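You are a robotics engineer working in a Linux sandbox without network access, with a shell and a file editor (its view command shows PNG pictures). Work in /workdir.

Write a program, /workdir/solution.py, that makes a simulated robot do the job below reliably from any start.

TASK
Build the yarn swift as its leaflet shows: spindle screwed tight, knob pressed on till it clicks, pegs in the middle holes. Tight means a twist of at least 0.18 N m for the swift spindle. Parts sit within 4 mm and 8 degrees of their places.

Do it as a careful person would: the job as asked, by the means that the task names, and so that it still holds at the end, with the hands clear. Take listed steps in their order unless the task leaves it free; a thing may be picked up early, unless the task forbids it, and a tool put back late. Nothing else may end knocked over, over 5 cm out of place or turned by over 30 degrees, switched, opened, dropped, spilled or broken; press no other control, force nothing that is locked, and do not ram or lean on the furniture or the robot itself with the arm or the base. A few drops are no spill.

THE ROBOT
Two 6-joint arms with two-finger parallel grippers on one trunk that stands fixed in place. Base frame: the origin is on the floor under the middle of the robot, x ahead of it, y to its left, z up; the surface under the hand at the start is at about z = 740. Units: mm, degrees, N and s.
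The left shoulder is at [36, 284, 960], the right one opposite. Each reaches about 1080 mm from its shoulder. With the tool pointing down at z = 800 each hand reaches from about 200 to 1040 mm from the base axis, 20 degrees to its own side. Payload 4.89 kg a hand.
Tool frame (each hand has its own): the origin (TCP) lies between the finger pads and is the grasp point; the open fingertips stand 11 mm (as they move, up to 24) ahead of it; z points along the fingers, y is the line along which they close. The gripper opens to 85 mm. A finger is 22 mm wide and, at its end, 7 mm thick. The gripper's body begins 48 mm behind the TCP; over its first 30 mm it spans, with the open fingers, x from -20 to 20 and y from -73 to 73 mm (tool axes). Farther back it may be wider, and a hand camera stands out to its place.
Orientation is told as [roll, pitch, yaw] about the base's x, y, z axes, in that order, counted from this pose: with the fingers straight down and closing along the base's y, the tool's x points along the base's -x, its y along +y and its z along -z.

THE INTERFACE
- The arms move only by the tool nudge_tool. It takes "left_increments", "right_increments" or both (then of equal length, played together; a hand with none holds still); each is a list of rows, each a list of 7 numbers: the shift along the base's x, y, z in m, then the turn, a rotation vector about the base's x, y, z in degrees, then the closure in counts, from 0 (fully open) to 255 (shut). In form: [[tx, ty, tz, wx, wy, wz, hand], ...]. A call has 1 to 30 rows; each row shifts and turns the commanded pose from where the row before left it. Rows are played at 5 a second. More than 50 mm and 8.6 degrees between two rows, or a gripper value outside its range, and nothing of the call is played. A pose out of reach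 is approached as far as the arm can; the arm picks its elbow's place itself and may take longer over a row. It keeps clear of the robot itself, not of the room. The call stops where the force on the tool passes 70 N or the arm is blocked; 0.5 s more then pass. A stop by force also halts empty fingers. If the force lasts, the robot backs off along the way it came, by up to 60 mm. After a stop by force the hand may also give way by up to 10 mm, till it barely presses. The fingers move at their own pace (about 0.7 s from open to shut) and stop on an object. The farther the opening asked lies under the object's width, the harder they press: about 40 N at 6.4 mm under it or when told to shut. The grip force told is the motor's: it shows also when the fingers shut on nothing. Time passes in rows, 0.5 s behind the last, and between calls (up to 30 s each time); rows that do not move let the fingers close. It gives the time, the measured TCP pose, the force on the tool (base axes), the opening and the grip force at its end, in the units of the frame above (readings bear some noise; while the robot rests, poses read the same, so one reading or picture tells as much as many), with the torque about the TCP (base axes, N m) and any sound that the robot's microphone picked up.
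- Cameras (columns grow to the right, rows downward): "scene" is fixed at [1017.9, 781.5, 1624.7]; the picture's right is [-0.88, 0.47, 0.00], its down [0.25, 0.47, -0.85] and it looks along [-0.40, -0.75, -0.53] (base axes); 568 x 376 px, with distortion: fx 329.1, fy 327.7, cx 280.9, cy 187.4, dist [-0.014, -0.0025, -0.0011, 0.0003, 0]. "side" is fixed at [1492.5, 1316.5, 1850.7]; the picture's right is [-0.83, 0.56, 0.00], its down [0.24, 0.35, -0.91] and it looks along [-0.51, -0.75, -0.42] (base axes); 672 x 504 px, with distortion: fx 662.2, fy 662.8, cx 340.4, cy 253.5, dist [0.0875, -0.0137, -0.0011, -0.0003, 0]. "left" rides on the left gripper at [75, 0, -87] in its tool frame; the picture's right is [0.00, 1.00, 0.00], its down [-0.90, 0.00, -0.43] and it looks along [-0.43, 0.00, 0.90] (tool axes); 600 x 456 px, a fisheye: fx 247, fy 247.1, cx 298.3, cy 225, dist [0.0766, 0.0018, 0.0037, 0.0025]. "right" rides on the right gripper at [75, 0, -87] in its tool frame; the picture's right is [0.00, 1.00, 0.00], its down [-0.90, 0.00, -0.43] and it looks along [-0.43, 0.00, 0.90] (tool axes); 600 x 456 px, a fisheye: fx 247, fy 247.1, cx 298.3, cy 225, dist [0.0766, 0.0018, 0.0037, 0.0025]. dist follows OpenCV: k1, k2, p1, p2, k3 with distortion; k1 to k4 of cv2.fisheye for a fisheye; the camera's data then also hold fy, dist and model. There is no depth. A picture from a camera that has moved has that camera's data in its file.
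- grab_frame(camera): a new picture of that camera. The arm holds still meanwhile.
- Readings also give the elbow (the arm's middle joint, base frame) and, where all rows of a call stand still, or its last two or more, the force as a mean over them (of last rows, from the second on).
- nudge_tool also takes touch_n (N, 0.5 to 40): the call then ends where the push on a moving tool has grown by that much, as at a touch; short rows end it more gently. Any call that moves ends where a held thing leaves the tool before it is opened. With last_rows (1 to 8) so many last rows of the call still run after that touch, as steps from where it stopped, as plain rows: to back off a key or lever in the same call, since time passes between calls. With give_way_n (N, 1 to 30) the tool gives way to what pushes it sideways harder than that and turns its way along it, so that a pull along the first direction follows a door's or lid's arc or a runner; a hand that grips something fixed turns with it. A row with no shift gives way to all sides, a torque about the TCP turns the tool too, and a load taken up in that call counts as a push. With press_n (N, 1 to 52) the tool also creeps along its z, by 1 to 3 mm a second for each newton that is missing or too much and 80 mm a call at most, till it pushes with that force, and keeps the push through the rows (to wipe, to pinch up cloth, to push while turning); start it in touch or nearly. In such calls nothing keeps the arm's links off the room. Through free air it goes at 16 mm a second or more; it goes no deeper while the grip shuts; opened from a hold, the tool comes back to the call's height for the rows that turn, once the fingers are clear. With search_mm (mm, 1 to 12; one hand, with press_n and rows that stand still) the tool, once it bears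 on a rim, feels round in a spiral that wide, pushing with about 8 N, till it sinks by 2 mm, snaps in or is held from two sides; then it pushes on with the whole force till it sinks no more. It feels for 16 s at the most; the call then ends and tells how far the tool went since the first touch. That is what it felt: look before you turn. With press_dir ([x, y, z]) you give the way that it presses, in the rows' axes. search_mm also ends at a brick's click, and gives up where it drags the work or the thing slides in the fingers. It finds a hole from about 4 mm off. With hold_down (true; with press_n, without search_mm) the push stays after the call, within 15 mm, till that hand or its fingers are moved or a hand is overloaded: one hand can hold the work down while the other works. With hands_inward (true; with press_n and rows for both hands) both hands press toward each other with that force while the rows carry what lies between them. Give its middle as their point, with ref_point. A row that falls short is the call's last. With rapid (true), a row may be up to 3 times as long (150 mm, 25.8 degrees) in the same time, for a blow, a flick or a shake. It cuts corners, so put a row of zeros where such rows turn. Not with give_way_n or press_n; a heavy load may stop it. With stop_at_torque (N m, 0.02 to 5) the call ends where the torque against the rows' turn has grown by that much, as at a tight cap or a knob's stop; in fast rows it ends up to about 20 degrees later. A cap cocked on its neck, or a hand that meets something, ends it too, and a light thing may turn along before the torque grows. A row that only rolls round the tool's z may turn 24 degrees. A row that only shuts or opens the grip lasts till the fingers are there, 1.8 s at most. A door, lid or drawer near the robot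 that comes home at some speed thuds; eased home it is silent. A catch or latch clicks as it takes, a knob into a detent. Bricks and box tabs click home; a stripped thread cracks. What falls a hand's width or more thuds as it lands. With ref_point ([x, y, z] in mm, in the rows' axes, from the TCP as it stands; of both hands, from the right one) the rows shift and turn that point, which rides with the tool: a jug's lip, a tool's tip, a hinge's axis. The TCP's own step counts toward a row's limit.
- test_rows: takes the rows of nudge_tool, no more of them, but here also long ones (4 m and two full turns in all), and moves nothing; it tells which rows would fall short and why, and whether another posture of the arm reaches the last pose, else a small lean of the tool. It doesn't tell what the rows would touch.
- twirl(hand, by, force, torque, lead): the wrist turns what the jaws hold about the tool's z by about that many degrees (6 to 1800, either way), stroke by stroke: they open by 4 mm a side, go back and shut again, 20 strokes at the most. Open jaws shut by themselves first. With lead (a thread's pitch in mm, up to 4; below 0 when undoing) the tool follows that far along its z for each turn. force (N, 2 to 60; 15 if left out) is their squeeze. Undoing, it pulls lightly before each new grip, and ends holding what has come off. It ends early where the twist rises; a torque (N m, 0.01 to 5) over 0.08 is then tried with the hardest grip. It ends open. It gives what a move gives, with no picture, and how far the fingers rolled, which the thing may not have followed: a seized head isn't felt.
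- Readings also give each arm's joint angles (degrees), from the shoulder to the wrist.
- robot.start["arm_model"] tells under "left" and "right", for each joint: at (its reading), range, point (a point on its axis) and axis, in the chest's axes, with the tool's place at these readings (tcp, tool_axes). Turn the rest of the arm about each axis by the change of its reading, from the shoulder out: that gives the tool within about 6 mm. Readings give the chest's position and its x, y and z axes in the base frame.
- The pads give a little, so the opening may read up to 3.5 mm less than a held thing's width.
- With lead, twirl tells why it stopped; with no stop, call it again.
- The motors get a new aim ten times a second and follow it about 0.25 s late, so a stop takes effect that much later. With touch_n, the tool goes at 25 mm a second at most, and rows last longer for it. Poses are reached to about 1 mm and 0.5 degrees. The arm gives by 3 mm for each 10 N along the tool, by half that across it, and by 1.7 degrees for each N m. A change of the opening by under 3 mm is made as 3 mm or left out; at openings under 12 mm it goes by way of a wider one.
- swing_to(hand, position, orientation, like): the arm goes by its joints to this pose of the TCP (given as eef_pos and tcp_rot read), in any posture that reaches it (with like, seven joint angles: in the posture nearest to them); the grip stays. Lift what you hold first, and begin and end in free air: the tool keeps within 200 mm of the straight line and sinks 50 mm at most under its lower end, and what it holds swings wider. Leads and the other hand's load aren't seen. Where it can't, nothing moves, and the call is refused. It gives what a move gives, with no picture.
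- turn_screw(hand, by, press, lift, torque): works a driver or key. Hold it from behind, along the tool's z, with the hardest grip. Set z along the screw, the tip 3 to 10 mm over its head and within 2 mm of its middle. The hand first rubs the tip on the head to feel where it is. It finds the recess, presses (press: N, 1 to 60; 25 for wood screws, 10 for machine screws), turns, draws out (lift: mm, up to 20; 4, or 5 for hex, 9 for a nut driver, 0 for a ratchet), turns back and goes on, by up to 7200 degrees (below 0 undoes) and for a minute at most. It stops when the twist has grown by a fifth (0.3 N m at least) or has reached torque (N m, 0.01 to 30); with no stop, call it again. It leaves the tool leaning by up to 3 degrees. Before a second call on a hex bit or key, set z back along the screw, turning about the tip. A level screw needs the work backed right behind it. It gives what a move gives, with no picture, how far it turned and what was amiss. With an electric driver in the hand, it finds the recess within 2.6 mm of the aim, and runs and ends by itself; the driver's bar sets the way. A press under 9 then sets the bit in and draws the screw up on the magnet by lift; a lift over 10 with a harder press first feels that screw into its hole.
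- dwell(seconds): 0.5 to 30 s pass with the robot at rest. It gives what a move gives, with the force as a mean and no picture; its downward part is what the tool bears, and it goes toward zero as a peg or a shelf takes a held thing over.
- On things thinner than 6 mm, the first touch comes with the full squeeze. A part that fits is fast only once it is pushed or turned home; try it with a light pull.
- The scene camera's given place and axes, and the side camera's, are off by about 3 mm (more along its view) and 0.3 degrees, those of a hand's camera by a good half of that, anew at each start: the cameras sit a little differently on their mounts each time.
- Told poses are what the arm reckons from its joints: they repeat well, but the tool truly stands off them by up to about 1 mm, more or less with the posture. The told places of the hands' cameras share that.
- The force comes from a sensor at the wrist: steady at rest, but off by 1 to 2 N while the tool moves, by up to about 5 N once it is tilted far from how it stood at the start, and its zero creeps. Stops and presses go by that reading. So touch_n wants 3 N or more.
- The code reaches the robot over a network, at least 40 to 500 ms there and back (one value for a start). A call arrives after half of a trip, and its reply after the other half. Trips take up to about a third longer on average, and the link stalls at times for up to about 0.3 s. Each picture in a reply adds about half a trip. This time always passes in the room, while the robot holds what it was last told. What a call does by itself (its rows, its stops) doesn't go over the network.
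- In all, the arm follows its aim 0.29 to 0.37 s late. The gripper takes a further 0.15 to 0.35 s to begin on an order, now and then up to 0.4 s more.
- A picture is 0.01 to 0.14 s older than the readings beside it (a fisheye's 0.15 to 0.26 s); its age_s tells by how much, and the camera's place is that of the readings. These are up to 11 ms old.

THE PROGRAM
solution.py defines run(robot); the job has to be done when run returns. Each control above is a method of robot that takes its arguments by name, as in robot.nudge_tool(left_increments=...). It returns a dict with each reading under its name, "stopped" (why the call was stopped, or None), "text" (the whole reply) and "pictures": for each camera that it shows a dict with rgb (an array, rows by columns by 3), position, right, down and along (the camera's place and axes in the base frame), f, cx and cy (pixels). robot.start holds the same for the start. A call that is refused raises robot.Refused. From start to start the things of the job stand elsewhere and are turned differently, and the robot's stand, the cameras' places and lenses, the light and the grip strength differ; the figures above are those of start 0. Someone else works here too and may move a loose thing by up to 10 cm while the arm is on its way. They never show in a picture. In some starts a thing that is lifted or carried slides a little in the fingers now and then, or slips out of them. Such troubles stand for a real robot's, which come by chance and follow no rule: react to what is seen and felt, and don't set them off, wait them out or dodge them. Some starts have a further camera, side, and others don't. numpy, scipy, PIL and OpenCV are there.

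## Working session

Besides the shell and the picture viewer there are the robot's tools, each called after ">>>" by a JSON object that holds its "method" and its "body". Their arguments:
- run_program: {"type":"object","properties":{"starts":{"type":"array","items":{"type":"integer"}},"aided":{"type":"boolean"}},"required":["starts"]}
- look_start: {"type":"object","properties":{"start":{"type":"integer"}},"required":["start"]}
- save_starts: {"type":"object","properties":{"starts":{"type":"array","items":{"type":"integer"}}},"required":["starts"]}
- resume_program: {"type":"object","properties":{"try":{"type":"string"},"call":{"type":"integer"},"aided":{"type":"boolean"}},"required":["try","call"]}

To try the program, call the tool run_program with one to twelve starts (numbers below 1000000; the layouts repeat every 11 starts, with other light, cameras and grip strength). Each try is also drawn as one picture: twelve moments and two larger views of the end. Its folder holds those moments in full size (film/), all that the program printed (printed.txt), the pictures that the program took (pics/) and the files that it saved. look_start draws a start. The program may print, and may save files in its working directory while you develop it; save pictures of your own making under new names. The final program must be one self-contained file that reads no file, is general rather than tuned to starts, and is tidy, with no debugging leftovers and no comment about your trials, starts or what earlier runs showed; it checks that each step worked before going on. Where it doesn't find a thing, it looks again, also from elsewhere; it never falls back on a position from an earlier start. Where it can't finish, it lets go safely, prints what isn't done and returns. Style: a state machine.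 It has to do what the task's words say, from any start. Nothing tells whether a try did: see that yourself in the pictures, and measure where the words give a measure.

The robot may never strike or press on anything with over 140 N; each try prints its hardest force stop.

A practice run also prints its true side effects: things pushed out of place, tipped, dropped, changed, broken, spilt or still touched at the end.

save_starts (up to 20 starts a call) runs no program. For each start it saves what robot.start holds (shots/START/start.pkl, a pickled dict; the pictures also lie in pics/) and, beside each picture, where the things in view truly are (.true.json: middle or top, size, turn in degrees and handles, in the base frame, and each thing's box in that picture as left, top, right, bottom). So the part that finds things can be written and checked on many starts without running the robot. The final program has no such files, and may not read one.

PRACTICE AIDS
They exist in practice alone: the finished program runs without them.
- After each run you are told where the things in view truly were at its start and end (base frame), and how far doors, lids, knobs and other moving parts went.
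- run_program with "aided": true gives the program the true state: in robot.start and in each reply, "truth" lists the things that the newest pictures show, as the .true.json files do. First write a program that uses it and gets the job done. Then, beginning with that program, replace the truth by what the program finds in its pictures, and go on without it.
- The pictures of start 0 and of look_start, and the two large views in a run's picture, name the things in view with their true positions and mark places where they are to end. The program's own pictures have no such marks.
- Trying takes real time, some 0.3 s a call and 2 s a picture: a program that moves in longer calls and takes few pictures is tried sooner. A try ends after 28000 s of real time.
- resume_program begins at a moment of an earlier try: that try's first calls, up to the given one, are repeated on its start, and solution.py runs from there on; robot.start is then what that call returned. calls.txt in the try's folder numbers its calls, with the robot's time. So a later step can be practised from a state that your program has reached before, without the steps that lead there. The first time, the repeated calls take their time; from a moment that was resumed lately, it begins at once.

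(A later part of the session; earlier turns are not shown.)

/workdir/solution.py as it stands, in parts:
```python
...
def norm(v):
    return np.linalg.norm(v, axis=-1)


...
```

>>> {"method": "run_program", "body": {"starts": [174,175,176,177,178,179,180,181,182,183,184,185]}}

```text
start 174: the program ran to its end; ended at 1074 s after 627 calls; force stops 0; side effects: none; picture: runs/050_start174/film.png
truly, at the start (base frame, mm): lower swift foot middle [620.0, 16.0, 750.0], turned 159.0 degrees; upper swift foot middle [801.0, -16.0, 750.0], turned -103.0 degrees; bearing washer middle [621.0, -110.0, 744.0], turned -176.0 degrees; swift arm middle [893.0, -29.0, 748.0], turned -86.0 degrees; swift arm middle [974.0, 16.0, 748.0], turned -100.0 degrees; swift peg middle [454.0, 51.0, 788.0], turned 175.0 degrees; yarn roller middle [336.0, -210.0, 762.0], turned -177.0 degrees; swift peg middle [451.0, 6.0, 788.0], turned 175.0 degrees; yarn roller middle [367.0, -4.0, 762.0], turned -146.0 degrees; swift peg middle [447.0, -39.0, 788.0], turned 175.0 degrees; yarn roller middle [475.0, 126.0, 762.0], turned 142.0 degrees; swift peg middle [443.0, -84.0, 788.0], turned 175.0 degrees; yarn roller middle [330.0, 69.0, 762.0], turned 1.0 degrees; swift spindle middle [560.0, -170.0, 755.0], turned -15.0 degrees; swift knob middle [550.0, 136.0, 750.0], turned 70.0 degrees; yarn swift leaflet middle [673.0, -352.0, 873.0], turned 178.0 degrees
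truly, at the end (base frame, mm): lower swift foot middle [621.0, -20.0, 750.0], turned 137.0 degrees; upper swift foot middle [620.0, -20.0, 750.0], turned -132.0 degrees; bearing washer middle [621.0, -20.0, 780.0], turned -175.0 degrees; swift arm middle [621.0, -20.0, 792.0], turned -87.0 degrees; swift arm middle [621.0, -20.0, 792.0], turned -178.0 degrees; swift peg middle [531.0, -24.0, 822.0], turned 175.0 degrees; yarn roller middle [624.0, -110.0, 826.0], turned -162.0 degrees; swift peg middle [625.0, -110.0, 822.0], turned 175.0 degrees; yarn roller middle [711.0, -17.0, 826.0], turned -129.0 degrees; swift peg middle [617.0, 70.0, 822.0], turned -170.0 degrees; yarn roller middle [531.0, -24.0, 826.0], turned 127.0 degrees; swift peg middle [711.0, -17.0, 822.0], turned -167.0 degrees; yarn roller middle [616.0, 70.0, 826.0], turned 15.0 degrees; swift spindle middle [621.0, -20.0, 777.0], turned -19.0 degrees; swift knob middle [621.0, -20.0, 812.0], turned 48.0 degrees; peg block middle [446.0, -44.0, 753.0], turned 175.0 degrees
Setback: the upper foot is not seen where it lay.
The yarn swift is built.

start 175: the program ran to its end; ended at 1115 s after 604 calls; force stops 0; side effects: none; picture: runs/050_start175/film.png
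truly, at the start (base frame, mm): lower swift foot middle [728.0, -62.0, 750.0], turned 26.0 degrees; upper swift foot middle [897.0, 12.0, 750.0], turned -91.0 degrees; bearing washer middle [771.0, 64.0, 744.0], turned -19.0 degrees; swift arm middle [949.0, 65.0, 748.0], turned -88.0 degrees; swift arm middle [1006.0, 73.0, 748.0], turned -89.0 degrees; swift peg middle [477.0, 170.0, 788.0], turned -175.0 degrees; yarn roller middle [366.0, -80.0, 762.0], turned 93.0 degrees; swift peg middle [481.0, 126.0, 788.0], turned -175.0 degrees; yarn roller middle [581.0, 49.0, 762.0], turned 45.0 degrees; swift peg middle [485.0, 81.0, 788.0], turned -175.0 degrees; yarn roller middle [367.0, 112.0, 762.0], turned -16.0 degrees; swift peg middle [489.0, 36.0, 788.0], turned -175.0 degrees; yarn roller middle [556.0, -104.0, 762.0], turned 31.0 degrees; swift spindle middle [437.0, -137.0, 755.0], turned -36.0 degrees; swift knob middle [638.0, 186.0, 750.0], turned -95.0 degrees; peg block middle [485.0, 76.0, 753.0], turned -175.0 degrees
truly, at the end (base frame, mm): lower swift foot middle [711.0, 0.0, 750.0], turned -3.0 degrees; upper swift foot middle [710.0, 0.0, 750.0], turned -93.0 degrees; bearing washer middle [711.0, 0.0, 780.0], turned -21.0 degrees; swift arm middle [710.0, 0.0, 792.0], turned -138.0 degrees; swift arm middle [710.0, 0.0, 792.0], turned -48.0 degrees; swift peg middle [776.0, 61.0, 822.0], turned -178.0 degrees; yarn roller middle [776.0, 60.0, 826.0], turned 119.0 degrees; swift peg middle [650.0, 67.0, 822.0], turned 176.0 degrees; yarn roller middle [771.0, -66.0, 826.0], turned 57.0 degrees; swift peg middle [771.0, -66.0, 822.0], turned -175.0 degrees; yarn roller middle [650.0, 67.0, 826.0], turned -20.0 degrees; swift peg middle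 [643.0, -60.0, 822.0], turned -165.0 degrees; yarn roller middle [643.0, -60.0, 826.0], turned 35.0 degrees; swift spindle middle [711.0, 0.0, 777.0], turned 22.0 degrees; swift knob middle [711.0, 0.0, 812.0], turned -110.0 degrees; peg block middle [485.0, 76.0, 753.0], turned -175.0 degrees
The yarn swift is built.

start 176: the program ran to its end; ended at 1316 s after 623 calls; force stops 0; side effects: none; picture: runs/050_start176/film.png
truly, at the start (base frame, mm): lower swift foot middle [703.0, -40.0, 750.0], turned 167.0 degrees; upper swift foot middle [779.0, -172.0, 750.0], turned 23.0 degrees; bearing washer middle [681.0, 42.0, 744.0], turned 103.0 degrees; swift arm middle [948.0, -43.0, 748.0], turned -89.0 degrees; swift arm middle [1050.0, -77.0, 748.0], turned -89.0 degrees; swift peg middle [524.0, -20.0, 788.0], turned -179.0 degrees; yarn roller middle [597.0, -144.0, 762.0], turned -145.0 degrees; swift peg middle [525.0, -65.0, 788.0], turned -179.0 degrees; yarn roller middle [607.0, -209.0, 762.0], turned -23.0 degrees; swift peg middle [525.0, -110.0, 788.0], turned -179.0 degrees; yarn roller middle [354.0, -18.0, 762.0], turned -67.0 degrees; swift peg middle [526.0, -155.0, 788.0], turned -179.0 degrees; yarn roller middle [413.0, -154.0, 762.0], turned -66.0 degrees; swift spindle middle [403.0, -243.0, 755.0], turned -25.0 degrees; swift knob middle [523.0, 67.0, 750.0], turned 121.0 degrees; yarn swift leaflet middle [668.0, -400.0, 873.0], turned -172.0 degrees
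truly, at the end (base frame, mm): lower swift foot middle [701.0, -45.0, 750.0], turned 152.0 degrees; upper swift foot middle [701.0, -45.0, 750.0], turned 63.0 degrees; bearing washer middle [701.0, -45.0, 780.0], turned 104.0 degrees; swift arm middle [701.0, -44.0, 792.0], turned -74.0 degrees; swift arm middle [701.0, -45.0, 792.0], turned -165.0 degrees; swift peg middle [614.0, -68.0, 822.0], turned 163.0 degrees; yarn roller middle [677.0, 43.0, 826.0], turned -129.0 degrees; swift peg middle [677.0, 42.0, 822.0], turned -164.0 degrees; yarn roller middle [787.0, -22.0, 826.0], turned -7.0 degrees; swift peg middle [788.0, -22.0, 822.0], turned -151.0 degrees; yarn roller middle [614.0, -68.0, 826.0], turned -53.0 degrees; swift peg middle [725.0, -131.0, 822.0], turned -164.0 degrees; yarn roller middle [725.0, -131.0, 826.0], turned -52.0 degrees; swift spindle middle [701.0, -45.0, 777.0], turned -7.0 degrees; swift knob middle [701.0, -45.0, 812.0], turned 121.0 degrees; peg block middle [525.0, -115.0, 753.0], turned -179.0 degrees
Setback: the hand did not get there: stopped in row 17 (left hand): the held thing left the tool; the commanded pose is now the measured one.
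The yarn swift is built.

start 177: the program ran to its end; ended at 1227 s after 713 calls; force stops 0; side effects: none; picture: runs/050_start177/film.png
truly, at the start (base frame, mm): lower swift foot middle [665.0, 112.0, 750.0], turned 107.0 degrees; upper swift foot middle [830.0, 85.0, 750.0], turned 77.0 degrees; bearing washer middle [753.0, 154.0, 744.0], turned -76.0 degrees; swift arm middle [946.0, 32.0, 748.0], turned -91.0 degrees; swift arm middle [1028.0, 53.0, 748.0], turned -101.0 degrees; swift peg middle [517.0, 101.0, 788.0], turned -176.0 degrees; yarn roller middle [696.0, -80.0, 762.0], turned 60.0 degrees; swift peg middle [520.0, 57.0, 788.0], turned -176.0 degrees; yarn roller middle [621.0, -50.0, 762.0], turned 159.0 degrees; swift peg middle [522.0, 12.0, 788.0], turned -176.0 degrees; yarn roller middle [751.0, -55.0, 762.0], turned -92.0 degrees; swift peg middle [525.0, -33.0, 788.0], turned -176.0 degrees; yarn roller middle [452.0, 102.0, 762.0], turned -27.0 degrees; swift spindle middle [453.0, -127.0, 755.0], turned 167.0 degrees; swift knob middle [522.0, 164.0, 750.0], turned 140.0 degrees; peg block middle [523.0, 7.0, 753.0], turned -176.0 degrees
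truly, at the end (base frame, mm): lower swift foot middle [437.0, -231.0, 750.0], turned 130.0 degrees; upper swift foot middle [437.0, -231.0, 750.0], turned 40.0 degrees; bearing washer middle [437.0, -231.0, 780.0], turned -122.0 degrees; swift arm middle [437.0, -231.0, 792.0], turned -96.0 degrees; swift arm middle [437.0, -231.0, 792.0], turned 174.0 degrees; swift peg middle [526.0, -240.0, 822.0], turned 144.0 degrees; yarn roller middle [526.0, -240.0, 826.0], turned 45.0 degrees; swift peg middle [428.0, -320.0, 822.0], turned 133.0 degrees; yarn roller middle [446.0, -141.0, 826.0], turned 144.0 degrees; swift peg middle [347.0, -222.0, 822.0], turned 149.0 degrees; yarn roller middle [427.0, -321.0, 826.0], turned -128.0 degrees; swift peg middle [446.0, -142.0, 822.0], turned 168.0 degrees; yarn roller middle [347.0, -222.0, 826.0], turned -46.0 degrees; swift spindle middle [437.0, -231.0, 777.0], turned -33.0 degrees; swift knob middle [437.0, -231.0, 812.0], turned 110.0 degrees; peg block middle [523.0, 7.0, 753.0], turned -176.0 degrees
Setback: the hand did not get there: stopped in row 5 (left hand): the held thing left the tool; the commanded pose is now the measured one.
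Setback: the lower arm is not seen in its place.
The yarn swift is built.

start 178: the program ran to its end; ended at 1056 s after 654 calls; force stops 0; side effects: none; picture: runs/050_start178/film.png
truly, at the start (base frame, mm): lower swift foot middle [750.0, -40.0, 750.0], turned -103.0 degrees; upper swift foot middle [831.0, 44.0, 750.0], turned -92.0 degrees; bearing washer middle [520.0, 135.0, 744.0], turned 96.0 degrees; swift arm middle [896.0, -116.0, 748.0], turned -92.0 degrees; swift arm middle [963.0, -21.0, 748.0], turned -90.0 degrees; swift peg middle [471.0, 56.0, 788.0], turned 178.0 degrees; yarn roller middle [409.0, 115.0, 762.0], turned -21.0 degrees; swift peg middle [469.0, 11.0, 788.0], turned 178.0 degrees; yarn roller middle [651.0, -66.0, 762.0], turned 64.0 degrees; swift peg middle [467.0, -34.0, 788.0], turned 178.0 degrees; yarn roller middle [539.0, -95.0, 762.0], turned -14.0 degrees; swift peg middle [465.0, -79.0, 788.0], turned 178.0 degrees; yarn roller middle [600.0, 28.0, 762.0], turned 98.0 degrees; swift spindle middle [362.0, -209.0, 755.0], turned 171.0 degrees; swift knob middle [589.0, 143.0, 750.0], turned 101.0 degrees; yarn swift leaflet middle [632.0, -343.0, 873.0], turned -171.0 degrees
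truly, at the end (base frame, mm): lower swift foot middle [688.0, -44.0, 750.0], turned -51.0 degrees; upper swift foot middle [688.0, -44.0, 750.0], turned -141.0 degrees; bearing washer middle [688.0, -44.0, 780.0], turned 81.0 degrees; swift arm middle [688.0, -44.0, 792.0], turned -96.0 degrees; swift arm middle [688.0, -44.0, 792.0], turned 174.0 degrees; swift peg middle [598.0, -34.0, 822.0], turned 177.0 degrees; yarn roller middle [677.0, -133.0, 826.0], turned -36.0 degrees; swift peg middle [678.0, -133.0, 822.0], turned 179.0 degrees; yarn roller middle [777.0, -54.0, 826.0], turned 82.0 degrees; swift peg middle [698.0, 46.0, 822.0], turned -167.0 degrees; yarn roller middle [598.0, -34.0, 826.0], turned -7.0 degrees; swift peg middle [777.0, -54.0, 822.0], turned -166.0 degrees; yarn roller middle [698.0, 46.0, 826.0], turned 96.0 degrees; swift spindle middle [688.0, -44.0, 777.0], turned -31.0 degrees; swift knob middle [688.0, -44.0, 812.0], turned 85.0 degrees; peg block middle [467.0, -39.0, 753.0], turned 178.0 degrees
Setback: the roller is no longer where it was.
Setback: the hand did not get there: stopped in row 17 (left hand): the held thing left the tool; the commanded pose is now the measured one.
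The yarn swift is built.

start 179: the program ran to its end; ended at 974 s after 582 calls; force stops 0; side effects: none; picture: runs/050_start179/film.png
truly, at the start (base frame, mm): lower swift foot middle [681.0, 140.0, 750.0], turned -14.0 degrees; upper swift foot middle [839.0, 59.0, 750.0], turned -89.0 degrees; bearing washer middle [510.0, -36.0, 744.0], turned 154.0 degrees; swift arm middle [902.0, 48.0, 748.0], turned -93.0 degrees; swift arm middle [992.0, 31.0, 748.0], turned -86.0 degrees; swift peg middle [438.0, 114.0, 788.0], turned 180.0 degrees; yarn roller middle [594.0, 20.0, 762.0], turned 166.0 degrees; swift peg middle [438.0, 69.0, 788.0], turned 180.0 degrees; yarn roller middle [467.0, 169.0, 762.0], turned -63.0 degrees; swift peg middle [438.0, 24.0, 788.0], turned 180.0 degrees; yarn roller middle [303.0, -200.0, 762.0], turned 58.0 degrees; swift peg middle [437.0, -21.0, 788.0], turned 180.0 degrees; yarn roller middle [356.0, 191.0, 762.0], turned 106.0 degrees; swift spindle middle [591.0, -57.0, 755.0], turned 46.0 degrees; swift knob middle [522.0, 145.0, 750.0], turned 177.0 degrees; yarn swift leaflet middle [613.0, -237.0, 873.0], turned 174.0 degrees
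truly, at the end (base frame, mm): lower swift foot middle [736.0, 46.0, 750.0], turned -99.0 degrees; upper swift foot middle [736.0, 46.0, 750.0], turned -9.0 degrees; bearing washer middle [736.0, 46.0, 780.0], turned 170.0 degrees; swift arm middle [737.0, 46.0, 792.0], turned -56.0 degrees; swift arm middle [737.0, 46.0, 792.0], turned -146.0 degrees; swift peg middle [787.0, -28.0, 822.0], turned 178.0 degrees; yarn roller middle [662.0, -5.0, 826.0], turned 172.0 degrees; swift peg middle [811.0, 97.0, 822.0], turned -164.0 degrees; yarn roller middle [686.0, 120.0, 826.0], turned -54.0 degrees; swift peg middle [686.0, 121.0, 822.0], turned -170.0 degrees; yarn roller middle [811.0, 97.0, 826.0], turned 101.0 degrees; swift peg middle [662.0, -4.0, 822.0], turned -165.0 degrees; yarn roller middle [787.0, -28.0, 826.0], turned 98.0 degrees; swift spindle middle [736.0, 46.0, 777.0], turned 98.0 degrees; swift knob middle [736.0, 46.0, 812.0], turned 177.0 degrees; peg block middle [438.0, 19.0, 753.0], turned 179.0 degrees
The yarn swift is built.

start 180: the program ran to its end; ended at 1063 s after 562 calls; force stops 0; side effects: none; picture: runs/050_start180/film.png
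truly, at the start (base frame, mm): lower swift foot middle [671.0, 17.0, 750.0], turned 113.0 degrees; upper swift foot middle [819.0, 139.0, 750.0], turned -78.0 degrees; bearing washer middle [319.0, 193.0, 744.0], turned -125.0 degrees; swift arm middle [902.0, 51.0, 748.0], turned -87.0 degrees; swift arm middle [978.0, 2.0, 748.0], turned -85.0 degrees; swift peg middle [397.0, 199.0, 788.0], turned -159.0 degrees; yarn roller middle [531.0, 144.0, 762.0], turned -158.0 degrees; swift peg middle [413.0, 157.0, 788.0], turned -159.0 degrees; yarn roller middle [333.0, -107.0, 762.0], turned -53.0 degrees; swift peg middle [430.0, 115.0, 788.0], turned -159.0 degrees; yarn roller middle [301.0, 9.0, 762.0], turned -86.0 degrees; swift peg middle [446.0, 73.0, 788.0], turned -159.0 degrees; yarn roller middle [305.0, 68.0, 762.0], turned -178.0 degrees; swift spindle middle [409.0, -97.0, 755.0], turned -8.0 degrees; swift knob middle [680.0, 239.0, 750.0], turned -30.0 degrees; yarn swift leaflet middle [662.0, -250.0, 873.0], turned 178.0 degrees
truly, at the end (base frame, mm): lower swift foot middle [673.0, 9.0, 750.0], turned 112.0 degrees; upper swift foot middle [674.0, 10.0, 750.0], turned -157.0 degrees; bearing washer middle [673.0, 9.0, 780.0], turned -125.0 degrees; swift arm middle [673.0, 9.0, 792.0], turned -112.0 degrees; swift arm middle [674.0, 9.0, 792.0], turned -22.0 degrees; swift peg middle [639.0, -74.0, 822.0], turned 178.0 degrees; yarn roller middle [707.0, 92.0, 826.0], turned -167.0 degrees; swift peg middle [707.0, 92.0, 822.0], turned -165.0 degrees; yarn roller middle [639.0, -74.0, 826.0], turned -48.0 degrees; swift peg middle [757.0, -25.0, 822.0], turned -166.0 degrees; yarn roller middle [590.0, 43.0, 826.0], turned -63.0 degrees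; swift peg middle [590.0, 43.0, 822.0], turned -168.0 degrees; yarn roller middle [757.0, -25.0, 826.0], turned -180.0 degrees; swift spindle middle [673.0, 9.0, 777.0], turned -57.0 degrees; swift knob middle [673.0, 9.0, 812.0], turned -45.0 degrees; peg block middle [431.0, 110.0, 753.0], turned -159.0 degrees
The yarn swift is built.

start 181: the program ran to its end; ended at 1098 s after 534 calls; force stops 0; side effects: none; picture: runs/050_start181/film.png
truly, at the start (base frame, mm): lower swift foot middle [656.0, -21.0, 750.0], turned 135.0 degrees; upper swift foot middle [805.0, 60.0, 750.0], turned 90.0 degrees; bearing washer middle [668.0, 119.0, 744.0], turned 142.0 degrees; swift arm middle [870.0, 26.0, 748.0], turned -95.0 degrees; swift arm middle [976.0, 72.0, 748.0], turned -82.0 degrees; swift peg middle [449.0, 102.0, 788.0], turned -160.0 degrees; yarn roller middle [352.0, 59.0, 762.0], turned -107.0 degrees; swift peg middle [464.0, 59.0, 788.0], turned -160.0 degrees; yarn roller middle [361.0, -11.0, 762.0], turned -160.0 degrees; swift peg middle [479.0, 17.0, 788.0], turned -160.0 degrees; yarn roller middle [365.0, -136.0, 762.0], turned -23.0 degrees; swift peg middle [494.0, -25.0, 788.0], turned -160.0 degrees; yarn roller middle [436.0, 180.0, 762.0], turned 40.0 degrees; swift spindle middle [472.0, -157.0, 755.0], turned 153.0 degrees; swift knob middle [609.0, 174.0, 750.0], turned -99.0 degrees; yarn swift leaflet middle [786.0, -287.0, 873.0], turned -170.0 degrees
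truly, at the end (base frame, mm): lower swift foot middle [656.0, -25.0, 750.0], turned 152.0 degrees; upper swift foot middle [656.0, -25.0, 750.0], turned 62.0 degrees; bearing washer middle [656.0, -25.0, 780.0], turned 126.0 degrees; swift arm middle [656.0, -25.0, 792.0], turned -73.0 degrees; swift arm middle [656.0, -25.0, 792.0], turned -163.0 degrees; swift peg middle [630.0, 61.0, 822.0], turned -160.0 degrees; yarn roller middle [570.0, -51.0, 826.0], turned -97.0 degrees; swift peg middle [742.0, 1.0, 822.0], turned -160.0 degrees; yarn roller middle [742.0, 1.0, 826.0], turned -145.0 degrees; swift peg middle [683.0, -111.0, 822.0], turned -160.0 degrees; yarn roller middle [683.0, -111.0, 826.0], turned -7.0 degrees; swift peg middle [570.0, -51.0, 822.0], turned -129.0 degrees; yarn roller middle [630.0, 61.0, 826.0], turned 40.0 degrees; swift spindle middle [656.0, -25.0, 777.0], turned 85.0 degrees; swift knob middle [656.0, -25.0, 812.0], turned -114.0 degrees; peg block middle [480.0, 12.0, 753.0], turned -160.0 degrees
The yarn swift is built.

start 182: the program ran to its end; ended at 1070 s after 656 calls; force stops 0; side effects: none; picture: runs/050_start182/film.png
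truly, at the start (base frame, mm): lower swift foot middle [654.0, -148.0, 750.0], turned -76.0 degrees; upper swift foot middle [813.0, -141.0, 750.0], turned 79.0 degrees; bearing washer middle [599.0, 22.0, 744.0], turned 99.0 degrees; swift arm middle [921.0, -30.0, 748.0], turned -81.0 degrees; swift arm middle [1056.0, -52.0, 748.0], turned -92.0 degrees; swift peg middle [500.0, 27.0, 788.0], turned 180.0 degrees; yarn roller middle [575.0, -159.0, 762.0], turned -69.0 degrees; swift peg middle [500.0, -18.0, 788.0], turned 180.0 degrees; yarn roller middle [652.0, 85.0, 762.0], turned 165.0 degrees; swift peg middle [500.0, -63.0, 788.0], turned 180.0 degrees; yarn roller middle [436.0, 82.0, 762.0], turned 10.0 degrees; swift peg middle [500.0, -108.0, 788.0], turned 180.0 degrees; yarn roller middle [736.0, 41.0, 762.0], turned 166.0 degrees; swift spindle middle [402.0, -208.0, 755.0], turned -164.0 degrees; swift knob middle [389.0, -25.0, 750.0], turned -177.0 degrees; yarn swift leaflet middle [632.0, -399.0, 873.0], turned -175.0 degrees
truly, at the end (base frame, mm): lower swift foot middle [654.0, -95.0, 750.0], turned -114.0 degrees; upper swift foot middle [654.0, -95.0, 750.0], turned -23.0 degrees; bearing washer middle [654.0, -95.0, 780.0], turned 98.0 degrees; swift arm middle [654.0, -94.0, 792.0], turned -70.0 degrees; swift arm middle [654.0, -95.0, 792.0], turned -159.0 degrees; swift peg middle [623.0, -10.0, 822.0], turned 179.0 degrees; yarn roller middle [684.0, -179.0, 826.0], turned -53.0 degrees; swift peg middle [685.0, -179.0, 822.0], turned -179.0 degrees; yarn roller middle [570.0, -126.0, 826.0], turned 151.0 degrees; swift peg middle [570.0, -126.0, 822.0], turned 177.0 degrees; yarn roller middle [737.0, -63.0, 826.0], turned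 7.0 degrees; swift peg middle [738.0, -63.0, 822.0], turned -160.0 degrees; yarn roller middle [623.0, -9.0, 826.0], turned 158.0 degrees; swift spindle middle [654.0, -95.0, 777.0], turned 82.0 degrees; swift knob middle [654.0, -95.0, 812.0], turned -161.0 degrees; peg block middle [500.0, -68.0, 753.0], turned -180.0 degrees
Setback: the peg is not seen in its place.
The yarn swift is built.

start 183: the program ran to its end; ended at 1115 s after 647 calls; force stops 0; side effects: none; picture: runs/050_start183/film.png
truly, at the start (base frame, mm): lower swift foot middle [766.0, -135.0, 750.0], turned 90.0 degrees; upper swift foot middle [840.0, -141.0, 750.0], turned -87.0 degrees; bearing washer middle [340.0, -240.0, 744.0], turned -149.0 degrees; swift arm middle [898.0, -137.0, 748.0], turned -93.0 degrees; swift arm middle [964.0, -128.0, 748.0], turned -97.0 degrees; swift peg middle [451.0, -102.0, 788.0], turned -174.0 degrees; yarn roller middle [382.0, -133.0, 762.0], turned -172.0 degrees; swift peg middle [456.0, -147.0, 788.0], turned -174.0 degrees; yarn roller middle [610.0, -87.0, 762.0], turned -107.0 degrees; swift peg middle [460.0, -192.0, 788.0], turned -174.0 degrees; yarn roller middle [683.0, -47.0, 762.0], turned -101.0 degrees; swift peg middle [465.0, -237.0, 788.0], turned -174.0 degrees; yarn roller middle [614.0, -172.0, 762.0], turned 95.0 degrees; swift spindle middle [654.0, -221.0, 755.0], turned -130.0 degrees; swift knob middle [510.0, -6.0, 750.0], turned -17.0 degrees; yarn swift leaflet middle [606.0, -442.0, 873.0], turned -178.0 degrees
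truly, at the end (base frame, mm): lower swift foot middle [693.0, -39.0, 750.0], turned 45.0 degrees; upper swift foot middle [693.0, -39.0, 750.0], turned -45.0 degrees; bearing washer middle [692.0, -39.0, 780.0], turned -118.0 degrees; swift arm middle [693.0, -39.0, 792.0], turned -90.0 degrees; swift arm middle [693.0, -39.0, 792.0], turned 1.0 degrees; swift peg middle [783.0, -38.0, 822.0], turned -158.0 degrees; yarn roller middle [692.0, -129.0, 826.0], turned -158.0 degrees; swift peg middle [603.0, -40.0, 822.0], turned -158.0 degrees; yarn roller middle [603.0, -40.0, 826.0], turned -91.0 degrees; swift peg middle [693.0, -129.0, 822.0], turned -160.0 degrees; yarn roller middle [783.0, -38.0, 826.0], turned -84.0 degrees; swift peg middle [692.0, 51.0, 822.0], turned -144.0 degrees; yarn roller middle [692.0, 51.0, 826.0], turned 110.0 degrees; swift spindle middle [693.0, -39.0, 777.0], turned -108.0 degrees; swift knob middle [693.0, -39.0, 812.0], turned -17.0 degrees; peg block middle [461.0, -197.0, 753.0], turned -174.0 degrees
The yarn swift is built.

start 184: the program ran to its end; ended at 1073 s after 618 calls; force stops 0; side effects: none; picture: runs/050_start184/film.png
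truly, at the start (base frame, mm): lower swift foot middle [725.0, -15.0, 750.0], turned 86.0 degrees; upper swift foot middle [804.0, 18.0, 750.0], turned -101.0 degrees; bearing washer middle [565.0, -112.0, 744.0], turned 42.0 degrees; swift arm middle [885.0, 2.0, 748.0], turned -88.0 degrees; swift arm middle [978.0, 42.0, 748.0], turned -92.0 degrees; swift peg middle [462.0, 31.0, 788.0], turned 175.0 degrees; yarn roller middle [626.0, 8.0, 762.0], turned -39.0 degrees; swift peg middle [458.0, -14.0, 788.0], turned 175.0 degrees; yarn roller middle [562.0, 28.0, 762.0], turned 178.0 degrees; swift peg middle [454.0, -59.0, 788.0], turned 175.0 degrees; yarn roller middle [496.0, 137.0, 762.0], turned 22.0 degrees; swift peg middle [450.0, -104.0, 788.0], turned 175.0 degrees; yarn roller middle [362.0, 17.0, 762.0], turned -57.0 degrees; swift spindle middle [372.0, -132.0, 755.0], turned 161.0 degrees; swift knob middle [543.0, 194.0, 750.0], turned 57.0 degrees; yarn swift leaflet middle [742.0, -257.0, 873.0], turned 179.0 degrees
truly, at the end (base frame, mm): lower swift foot middle [736.0, 101.0, 750.0], turned 58.0 degrees; upper swift foot middle [735.0, 101.0, 750.0], turned -32.0 degrees; bearing washer middle [735.0, 101.0, 780.0], turned 57.0 degrees; swift arm middle [735.0, 102.0, 792.0], turned -77.0 degrees; swift arm middle [736.0, 102.0, 792.0], turned -167.0 degrees; swift peg middle [823.0, 123.0, 822.0], turned -169.0 degrees; yarn roller middle [714.0, 190.0, 826.0], turned -23.0 degrees; swift peg middle [649.0, 81.0, 822.0], turned -168.0 degrees; yarn roller middle [648.0, 81.0, 826.0], turned 173.0 degrees; swift peg middle [714.0, 189.0, 822.0], turned -153.0 degrees; yarn roller middle [757.0, 14.0, 826.0], turned 21.0 degrees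; swift peg middle [756.0, 14.0, 822.0], turned -170.0 degrees; yarn roller middle [823.0, 123.0, 826.0], turned -22.0 degrees; swift spindle middle [736.0, 101.0, 777.0], turned 71.0 degrees; swift knob middle [736.0, 101.0, 812.0], turned 57.0 degrees; peg block middle [454.0, -64.0, 753.0], turned 175.0 degrees
The yarn swift is built.

start 185: the program ran to its end; ended at 1012 s after 600 calls; force stops 0; side effects: none; picture: runs/050_start185/film.png
truly, at the start (base frame, mm): lower swift foot middle [620.0, 16.0, 750.0], turned 159.0 degrees; upper swift foot middle [801.0, -16.0, 750.0], turned -103.0 degrees; bearing washer middle [621.0, -110.0, 744.0], turned -176.0 degrees; swift arm middle [893.0, -29.0, 748.0], turned -86.0 degrees; swift arm middle [974.0, 16.0, 748.0], turned -100.0 degrees; swift peg middle [454.0, 51.0, 788.0], turned 175.0 degrees; yarn roller middle [336.0, -210.0, 762.0], turned -177.0 degrees; swift peg middle [451.0, 6.0, 788.0], turned 175.0 degrees; yarn roller middle [367.0, -4.0, 762.0], turned -146.0 degrees; swift peg middle [447.0, -39.0, 788.0], turned 175.0 degrees; yarn roller middle [475.0, 126.0, 762.0], turned 142.0 degrees; swift peg middle [443.0, -84.0, 788.0], turned 175.0 degrees; yarn roller middle [330.0, 69.0, 762.0], turned 1.0 degrees; swift spindle middle [560.0, -170.0, 755.0], turned -15.0 degrees; swift knob middle [550.0, 136.0, 750.0], turned 70.0 degrees; yarn swift leaflet middle [673.0, -352.0, 873.0], turned 178.0 degrees
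truly, at the end (base frame, mm): lower swift foot middle [632.0, -24.0, 750.0], turned 135.0 degrees; upper swift foot middle [632.0, -24.0, 750.0], turned -134.0 degrees; bearing washer middle [631.0, -24.0, 780.0], turned -176.0 degrees; swift arm middle [632.0, -24.0, 792.0], turned -92.0 degrees; swift arm middle [631.0, -24.0, 792.0], turned 178.0 degrees; swift peg middle [542.0, -21.0, 822.0], turned 179.0 degrees; yarn roller middle [720.0, -27.0, 826.0], turned -143.0 degrees; swift peg middle [629.0, -113.0, 822.0], turned 175.0 degrees; yarn roller middle [542.0, -20.0, 826.0], turned -128.0 degrees; swift peg middle [635.0, 66.0, 822.0], turned -167.0 degrees; yarn roller middle [629.0, -113.0, 826.0], turned 128.0 degrees; swift peg middle [721.0, -27.0, 822.0], turned -169.0 degrees; yarn roller middle [635.0, 65.0, 826.0], turned 15.0 degrees; swift spindle middle [632.0, -24.0, 777.0], turned -23.0 degrees; swift knob middle [632.0, -24.0, 812.0], turned 54.0 degrees; peg block middle [447.0, -44.0, 753.0], turned 175.0 degrees
The yarn swift is built.
```

```bash
cd /workdir; cmp solution.py runs/050_start185/solution.py && echo "same as run"; grep -nE "open\(|pickle|imread|imwrite|truth|np\.load|start [0-9]|trial|debug" solution.py; sed -n 1,30p solution.py; cat runs/050_start17[4-9]/printed.txt runs/050_start18*/printed.txt | sort | uniq -c
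python3 - <<'EOF'
import numpy as np
ends={174:((621,-20),137,-87,[(531,-24),(625,-110),(617,70),(711,-17)]),175:((711,0),-3,-138,[(776,61),(650,67),(771,-66),(643,-60)]),176:((701,-45),152,-74,[(614,-68),(677,42),(788,-22),(725,-131)]),177:((437,-231),130,-96,[(526,-240),(428,-320),(347,-222),(446,-142)]),178:((688,-44),-51,-96,[(598,-34),(678,-133),(698,46),(777,-54)]),179:((736,46),-99,-56,[(787,-28),(811,97),(686,121),(662,-4)]),180:((673,9),112,-112,[(639,-74),(707,92),(757,-25),(590,43)]),181:((656,-25),152,-73,[(630,61),(742,1),(683,-111),(570,-51)]),182:((654,-95),-114,-70,[(623,-10),(685,-179),(570,-126),(738,-63)]),183:((693,-39),45,-90,[(783,-38),(603,-40),(693,-129),(692,51)]),184:((736,101),58,-77,[(823,123),(649,81),(714,189),(756,14)]),185:((632,-24),135,-92,[(542,-21),(629,-113),(635,66),(721,-27)])}
for s,(h,f,a,p) in ends.items(): print(s,np.linalg.norm(np.array(p)-h,axis=1).round(1),(a-f)%90)
EOF
```

```text
same as run
"""Build the yarn swift in the order of its leaflet.

Lengths are in mm, angles in degrees, forces in N; poses are in the robot's base frame unless said otherwise.
The left hand does the work and its camera does the seeing; the right arm is parked out of the way.
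"""
import collections
import functools
import itertools
import math
import re

import cv2
import numpy as np
from scipy.spatial import cKDTree
from scipy.spatial.transform import Rotation

TABLE = 740.0
UP = np.array([0.0, 0.0, 1.0])
SHOULDER = np.array([60.0, 420.0, 960.0])  # where the left arm's first two axes meet
REACH = 1050.0  # from the shoulder's axis, with the tool leaning outward


# ---------------------------------------------------------------- geometry

def vec(*values):
    return np.array(values, float)


def norm(v):
    return np.linalg.norm(v, axis=-1)
      2 Setback: the hand did not get there: stopped in row 17 (left hand): the held thing left the tool; the commanded pose is now the measured one.
      1 Setback: the hand did not get there: stopped in row 5 (left hand): the held thing left the tool; the commanded pose is now the measured one.
      1 Setback: the lower arm is not seen in its place.
      1 Setback: the peg is not seen in its place.
      1 Setback: the roller is no longer where it was.
      1 Setback: the upper foot is not seen where it lay.
     12 The yarn swift is built.
174 [90.1 90.1 90.1 90. ] 46
175 [89.1 90.6 89.2 90.7] 45
176 [90.  90.2 90.  89.3] 44
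177 [89.5 89.5 90.4 89.5] 44
178 [90.6 89.6 90.6 89.6] 45
179 [89.9 90.7 90.1 89.3] 43
180 [89.7 89.7 90.6 89.7] 46
181 [89.8 89.8 90.1 89.8] 45
182 [90.5 89.5 89.5 89.9] 44
183 [90. 90. 90. 90.] 45
184 [89.7 89.3 90.7 89.3] 45
185 [90.  89.1 90.  89.1] 43
```

View /workdir/runs/050_start177/film.png

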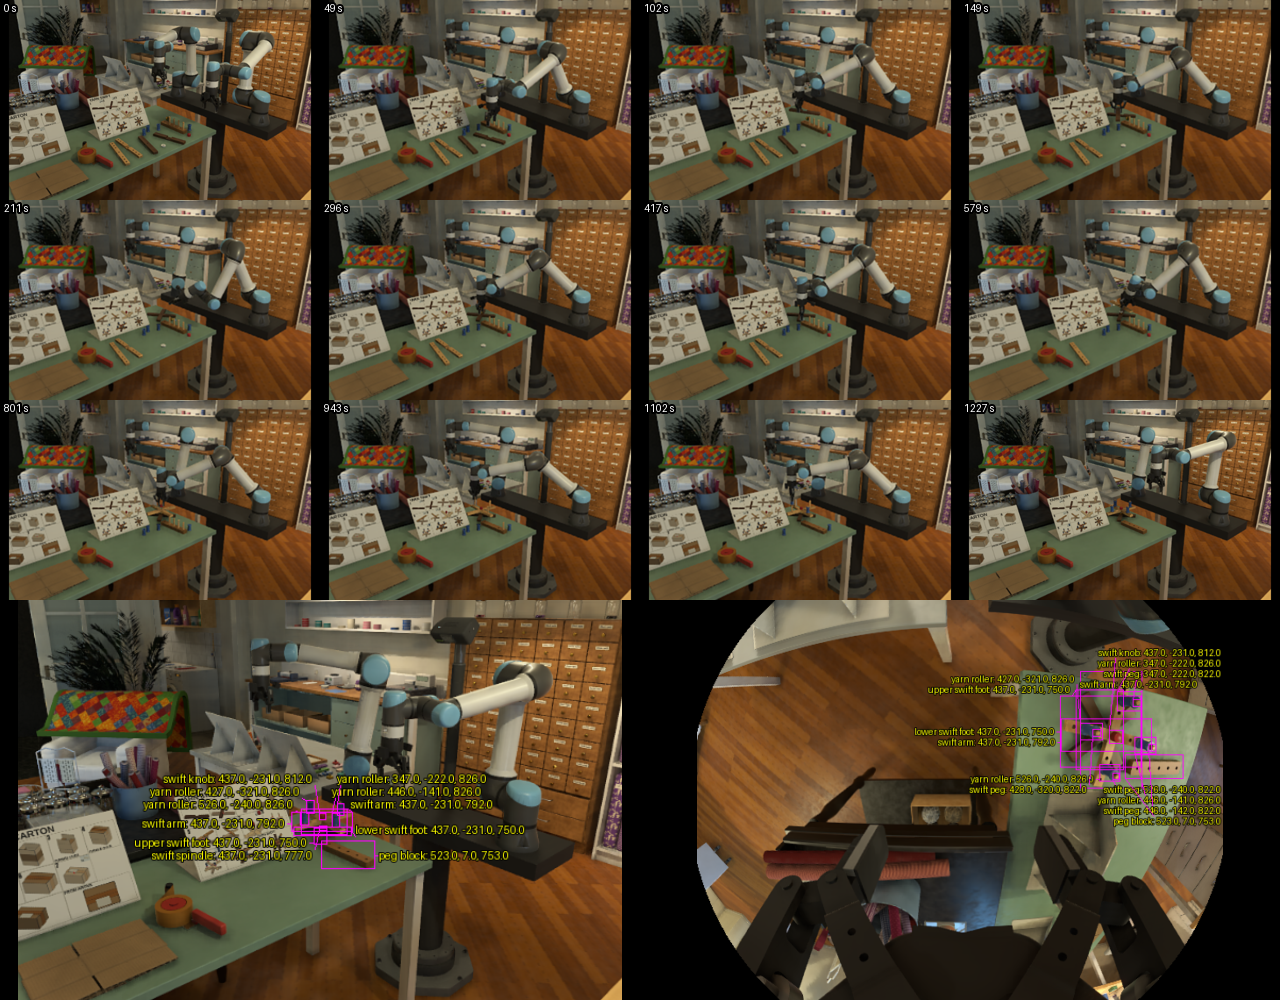

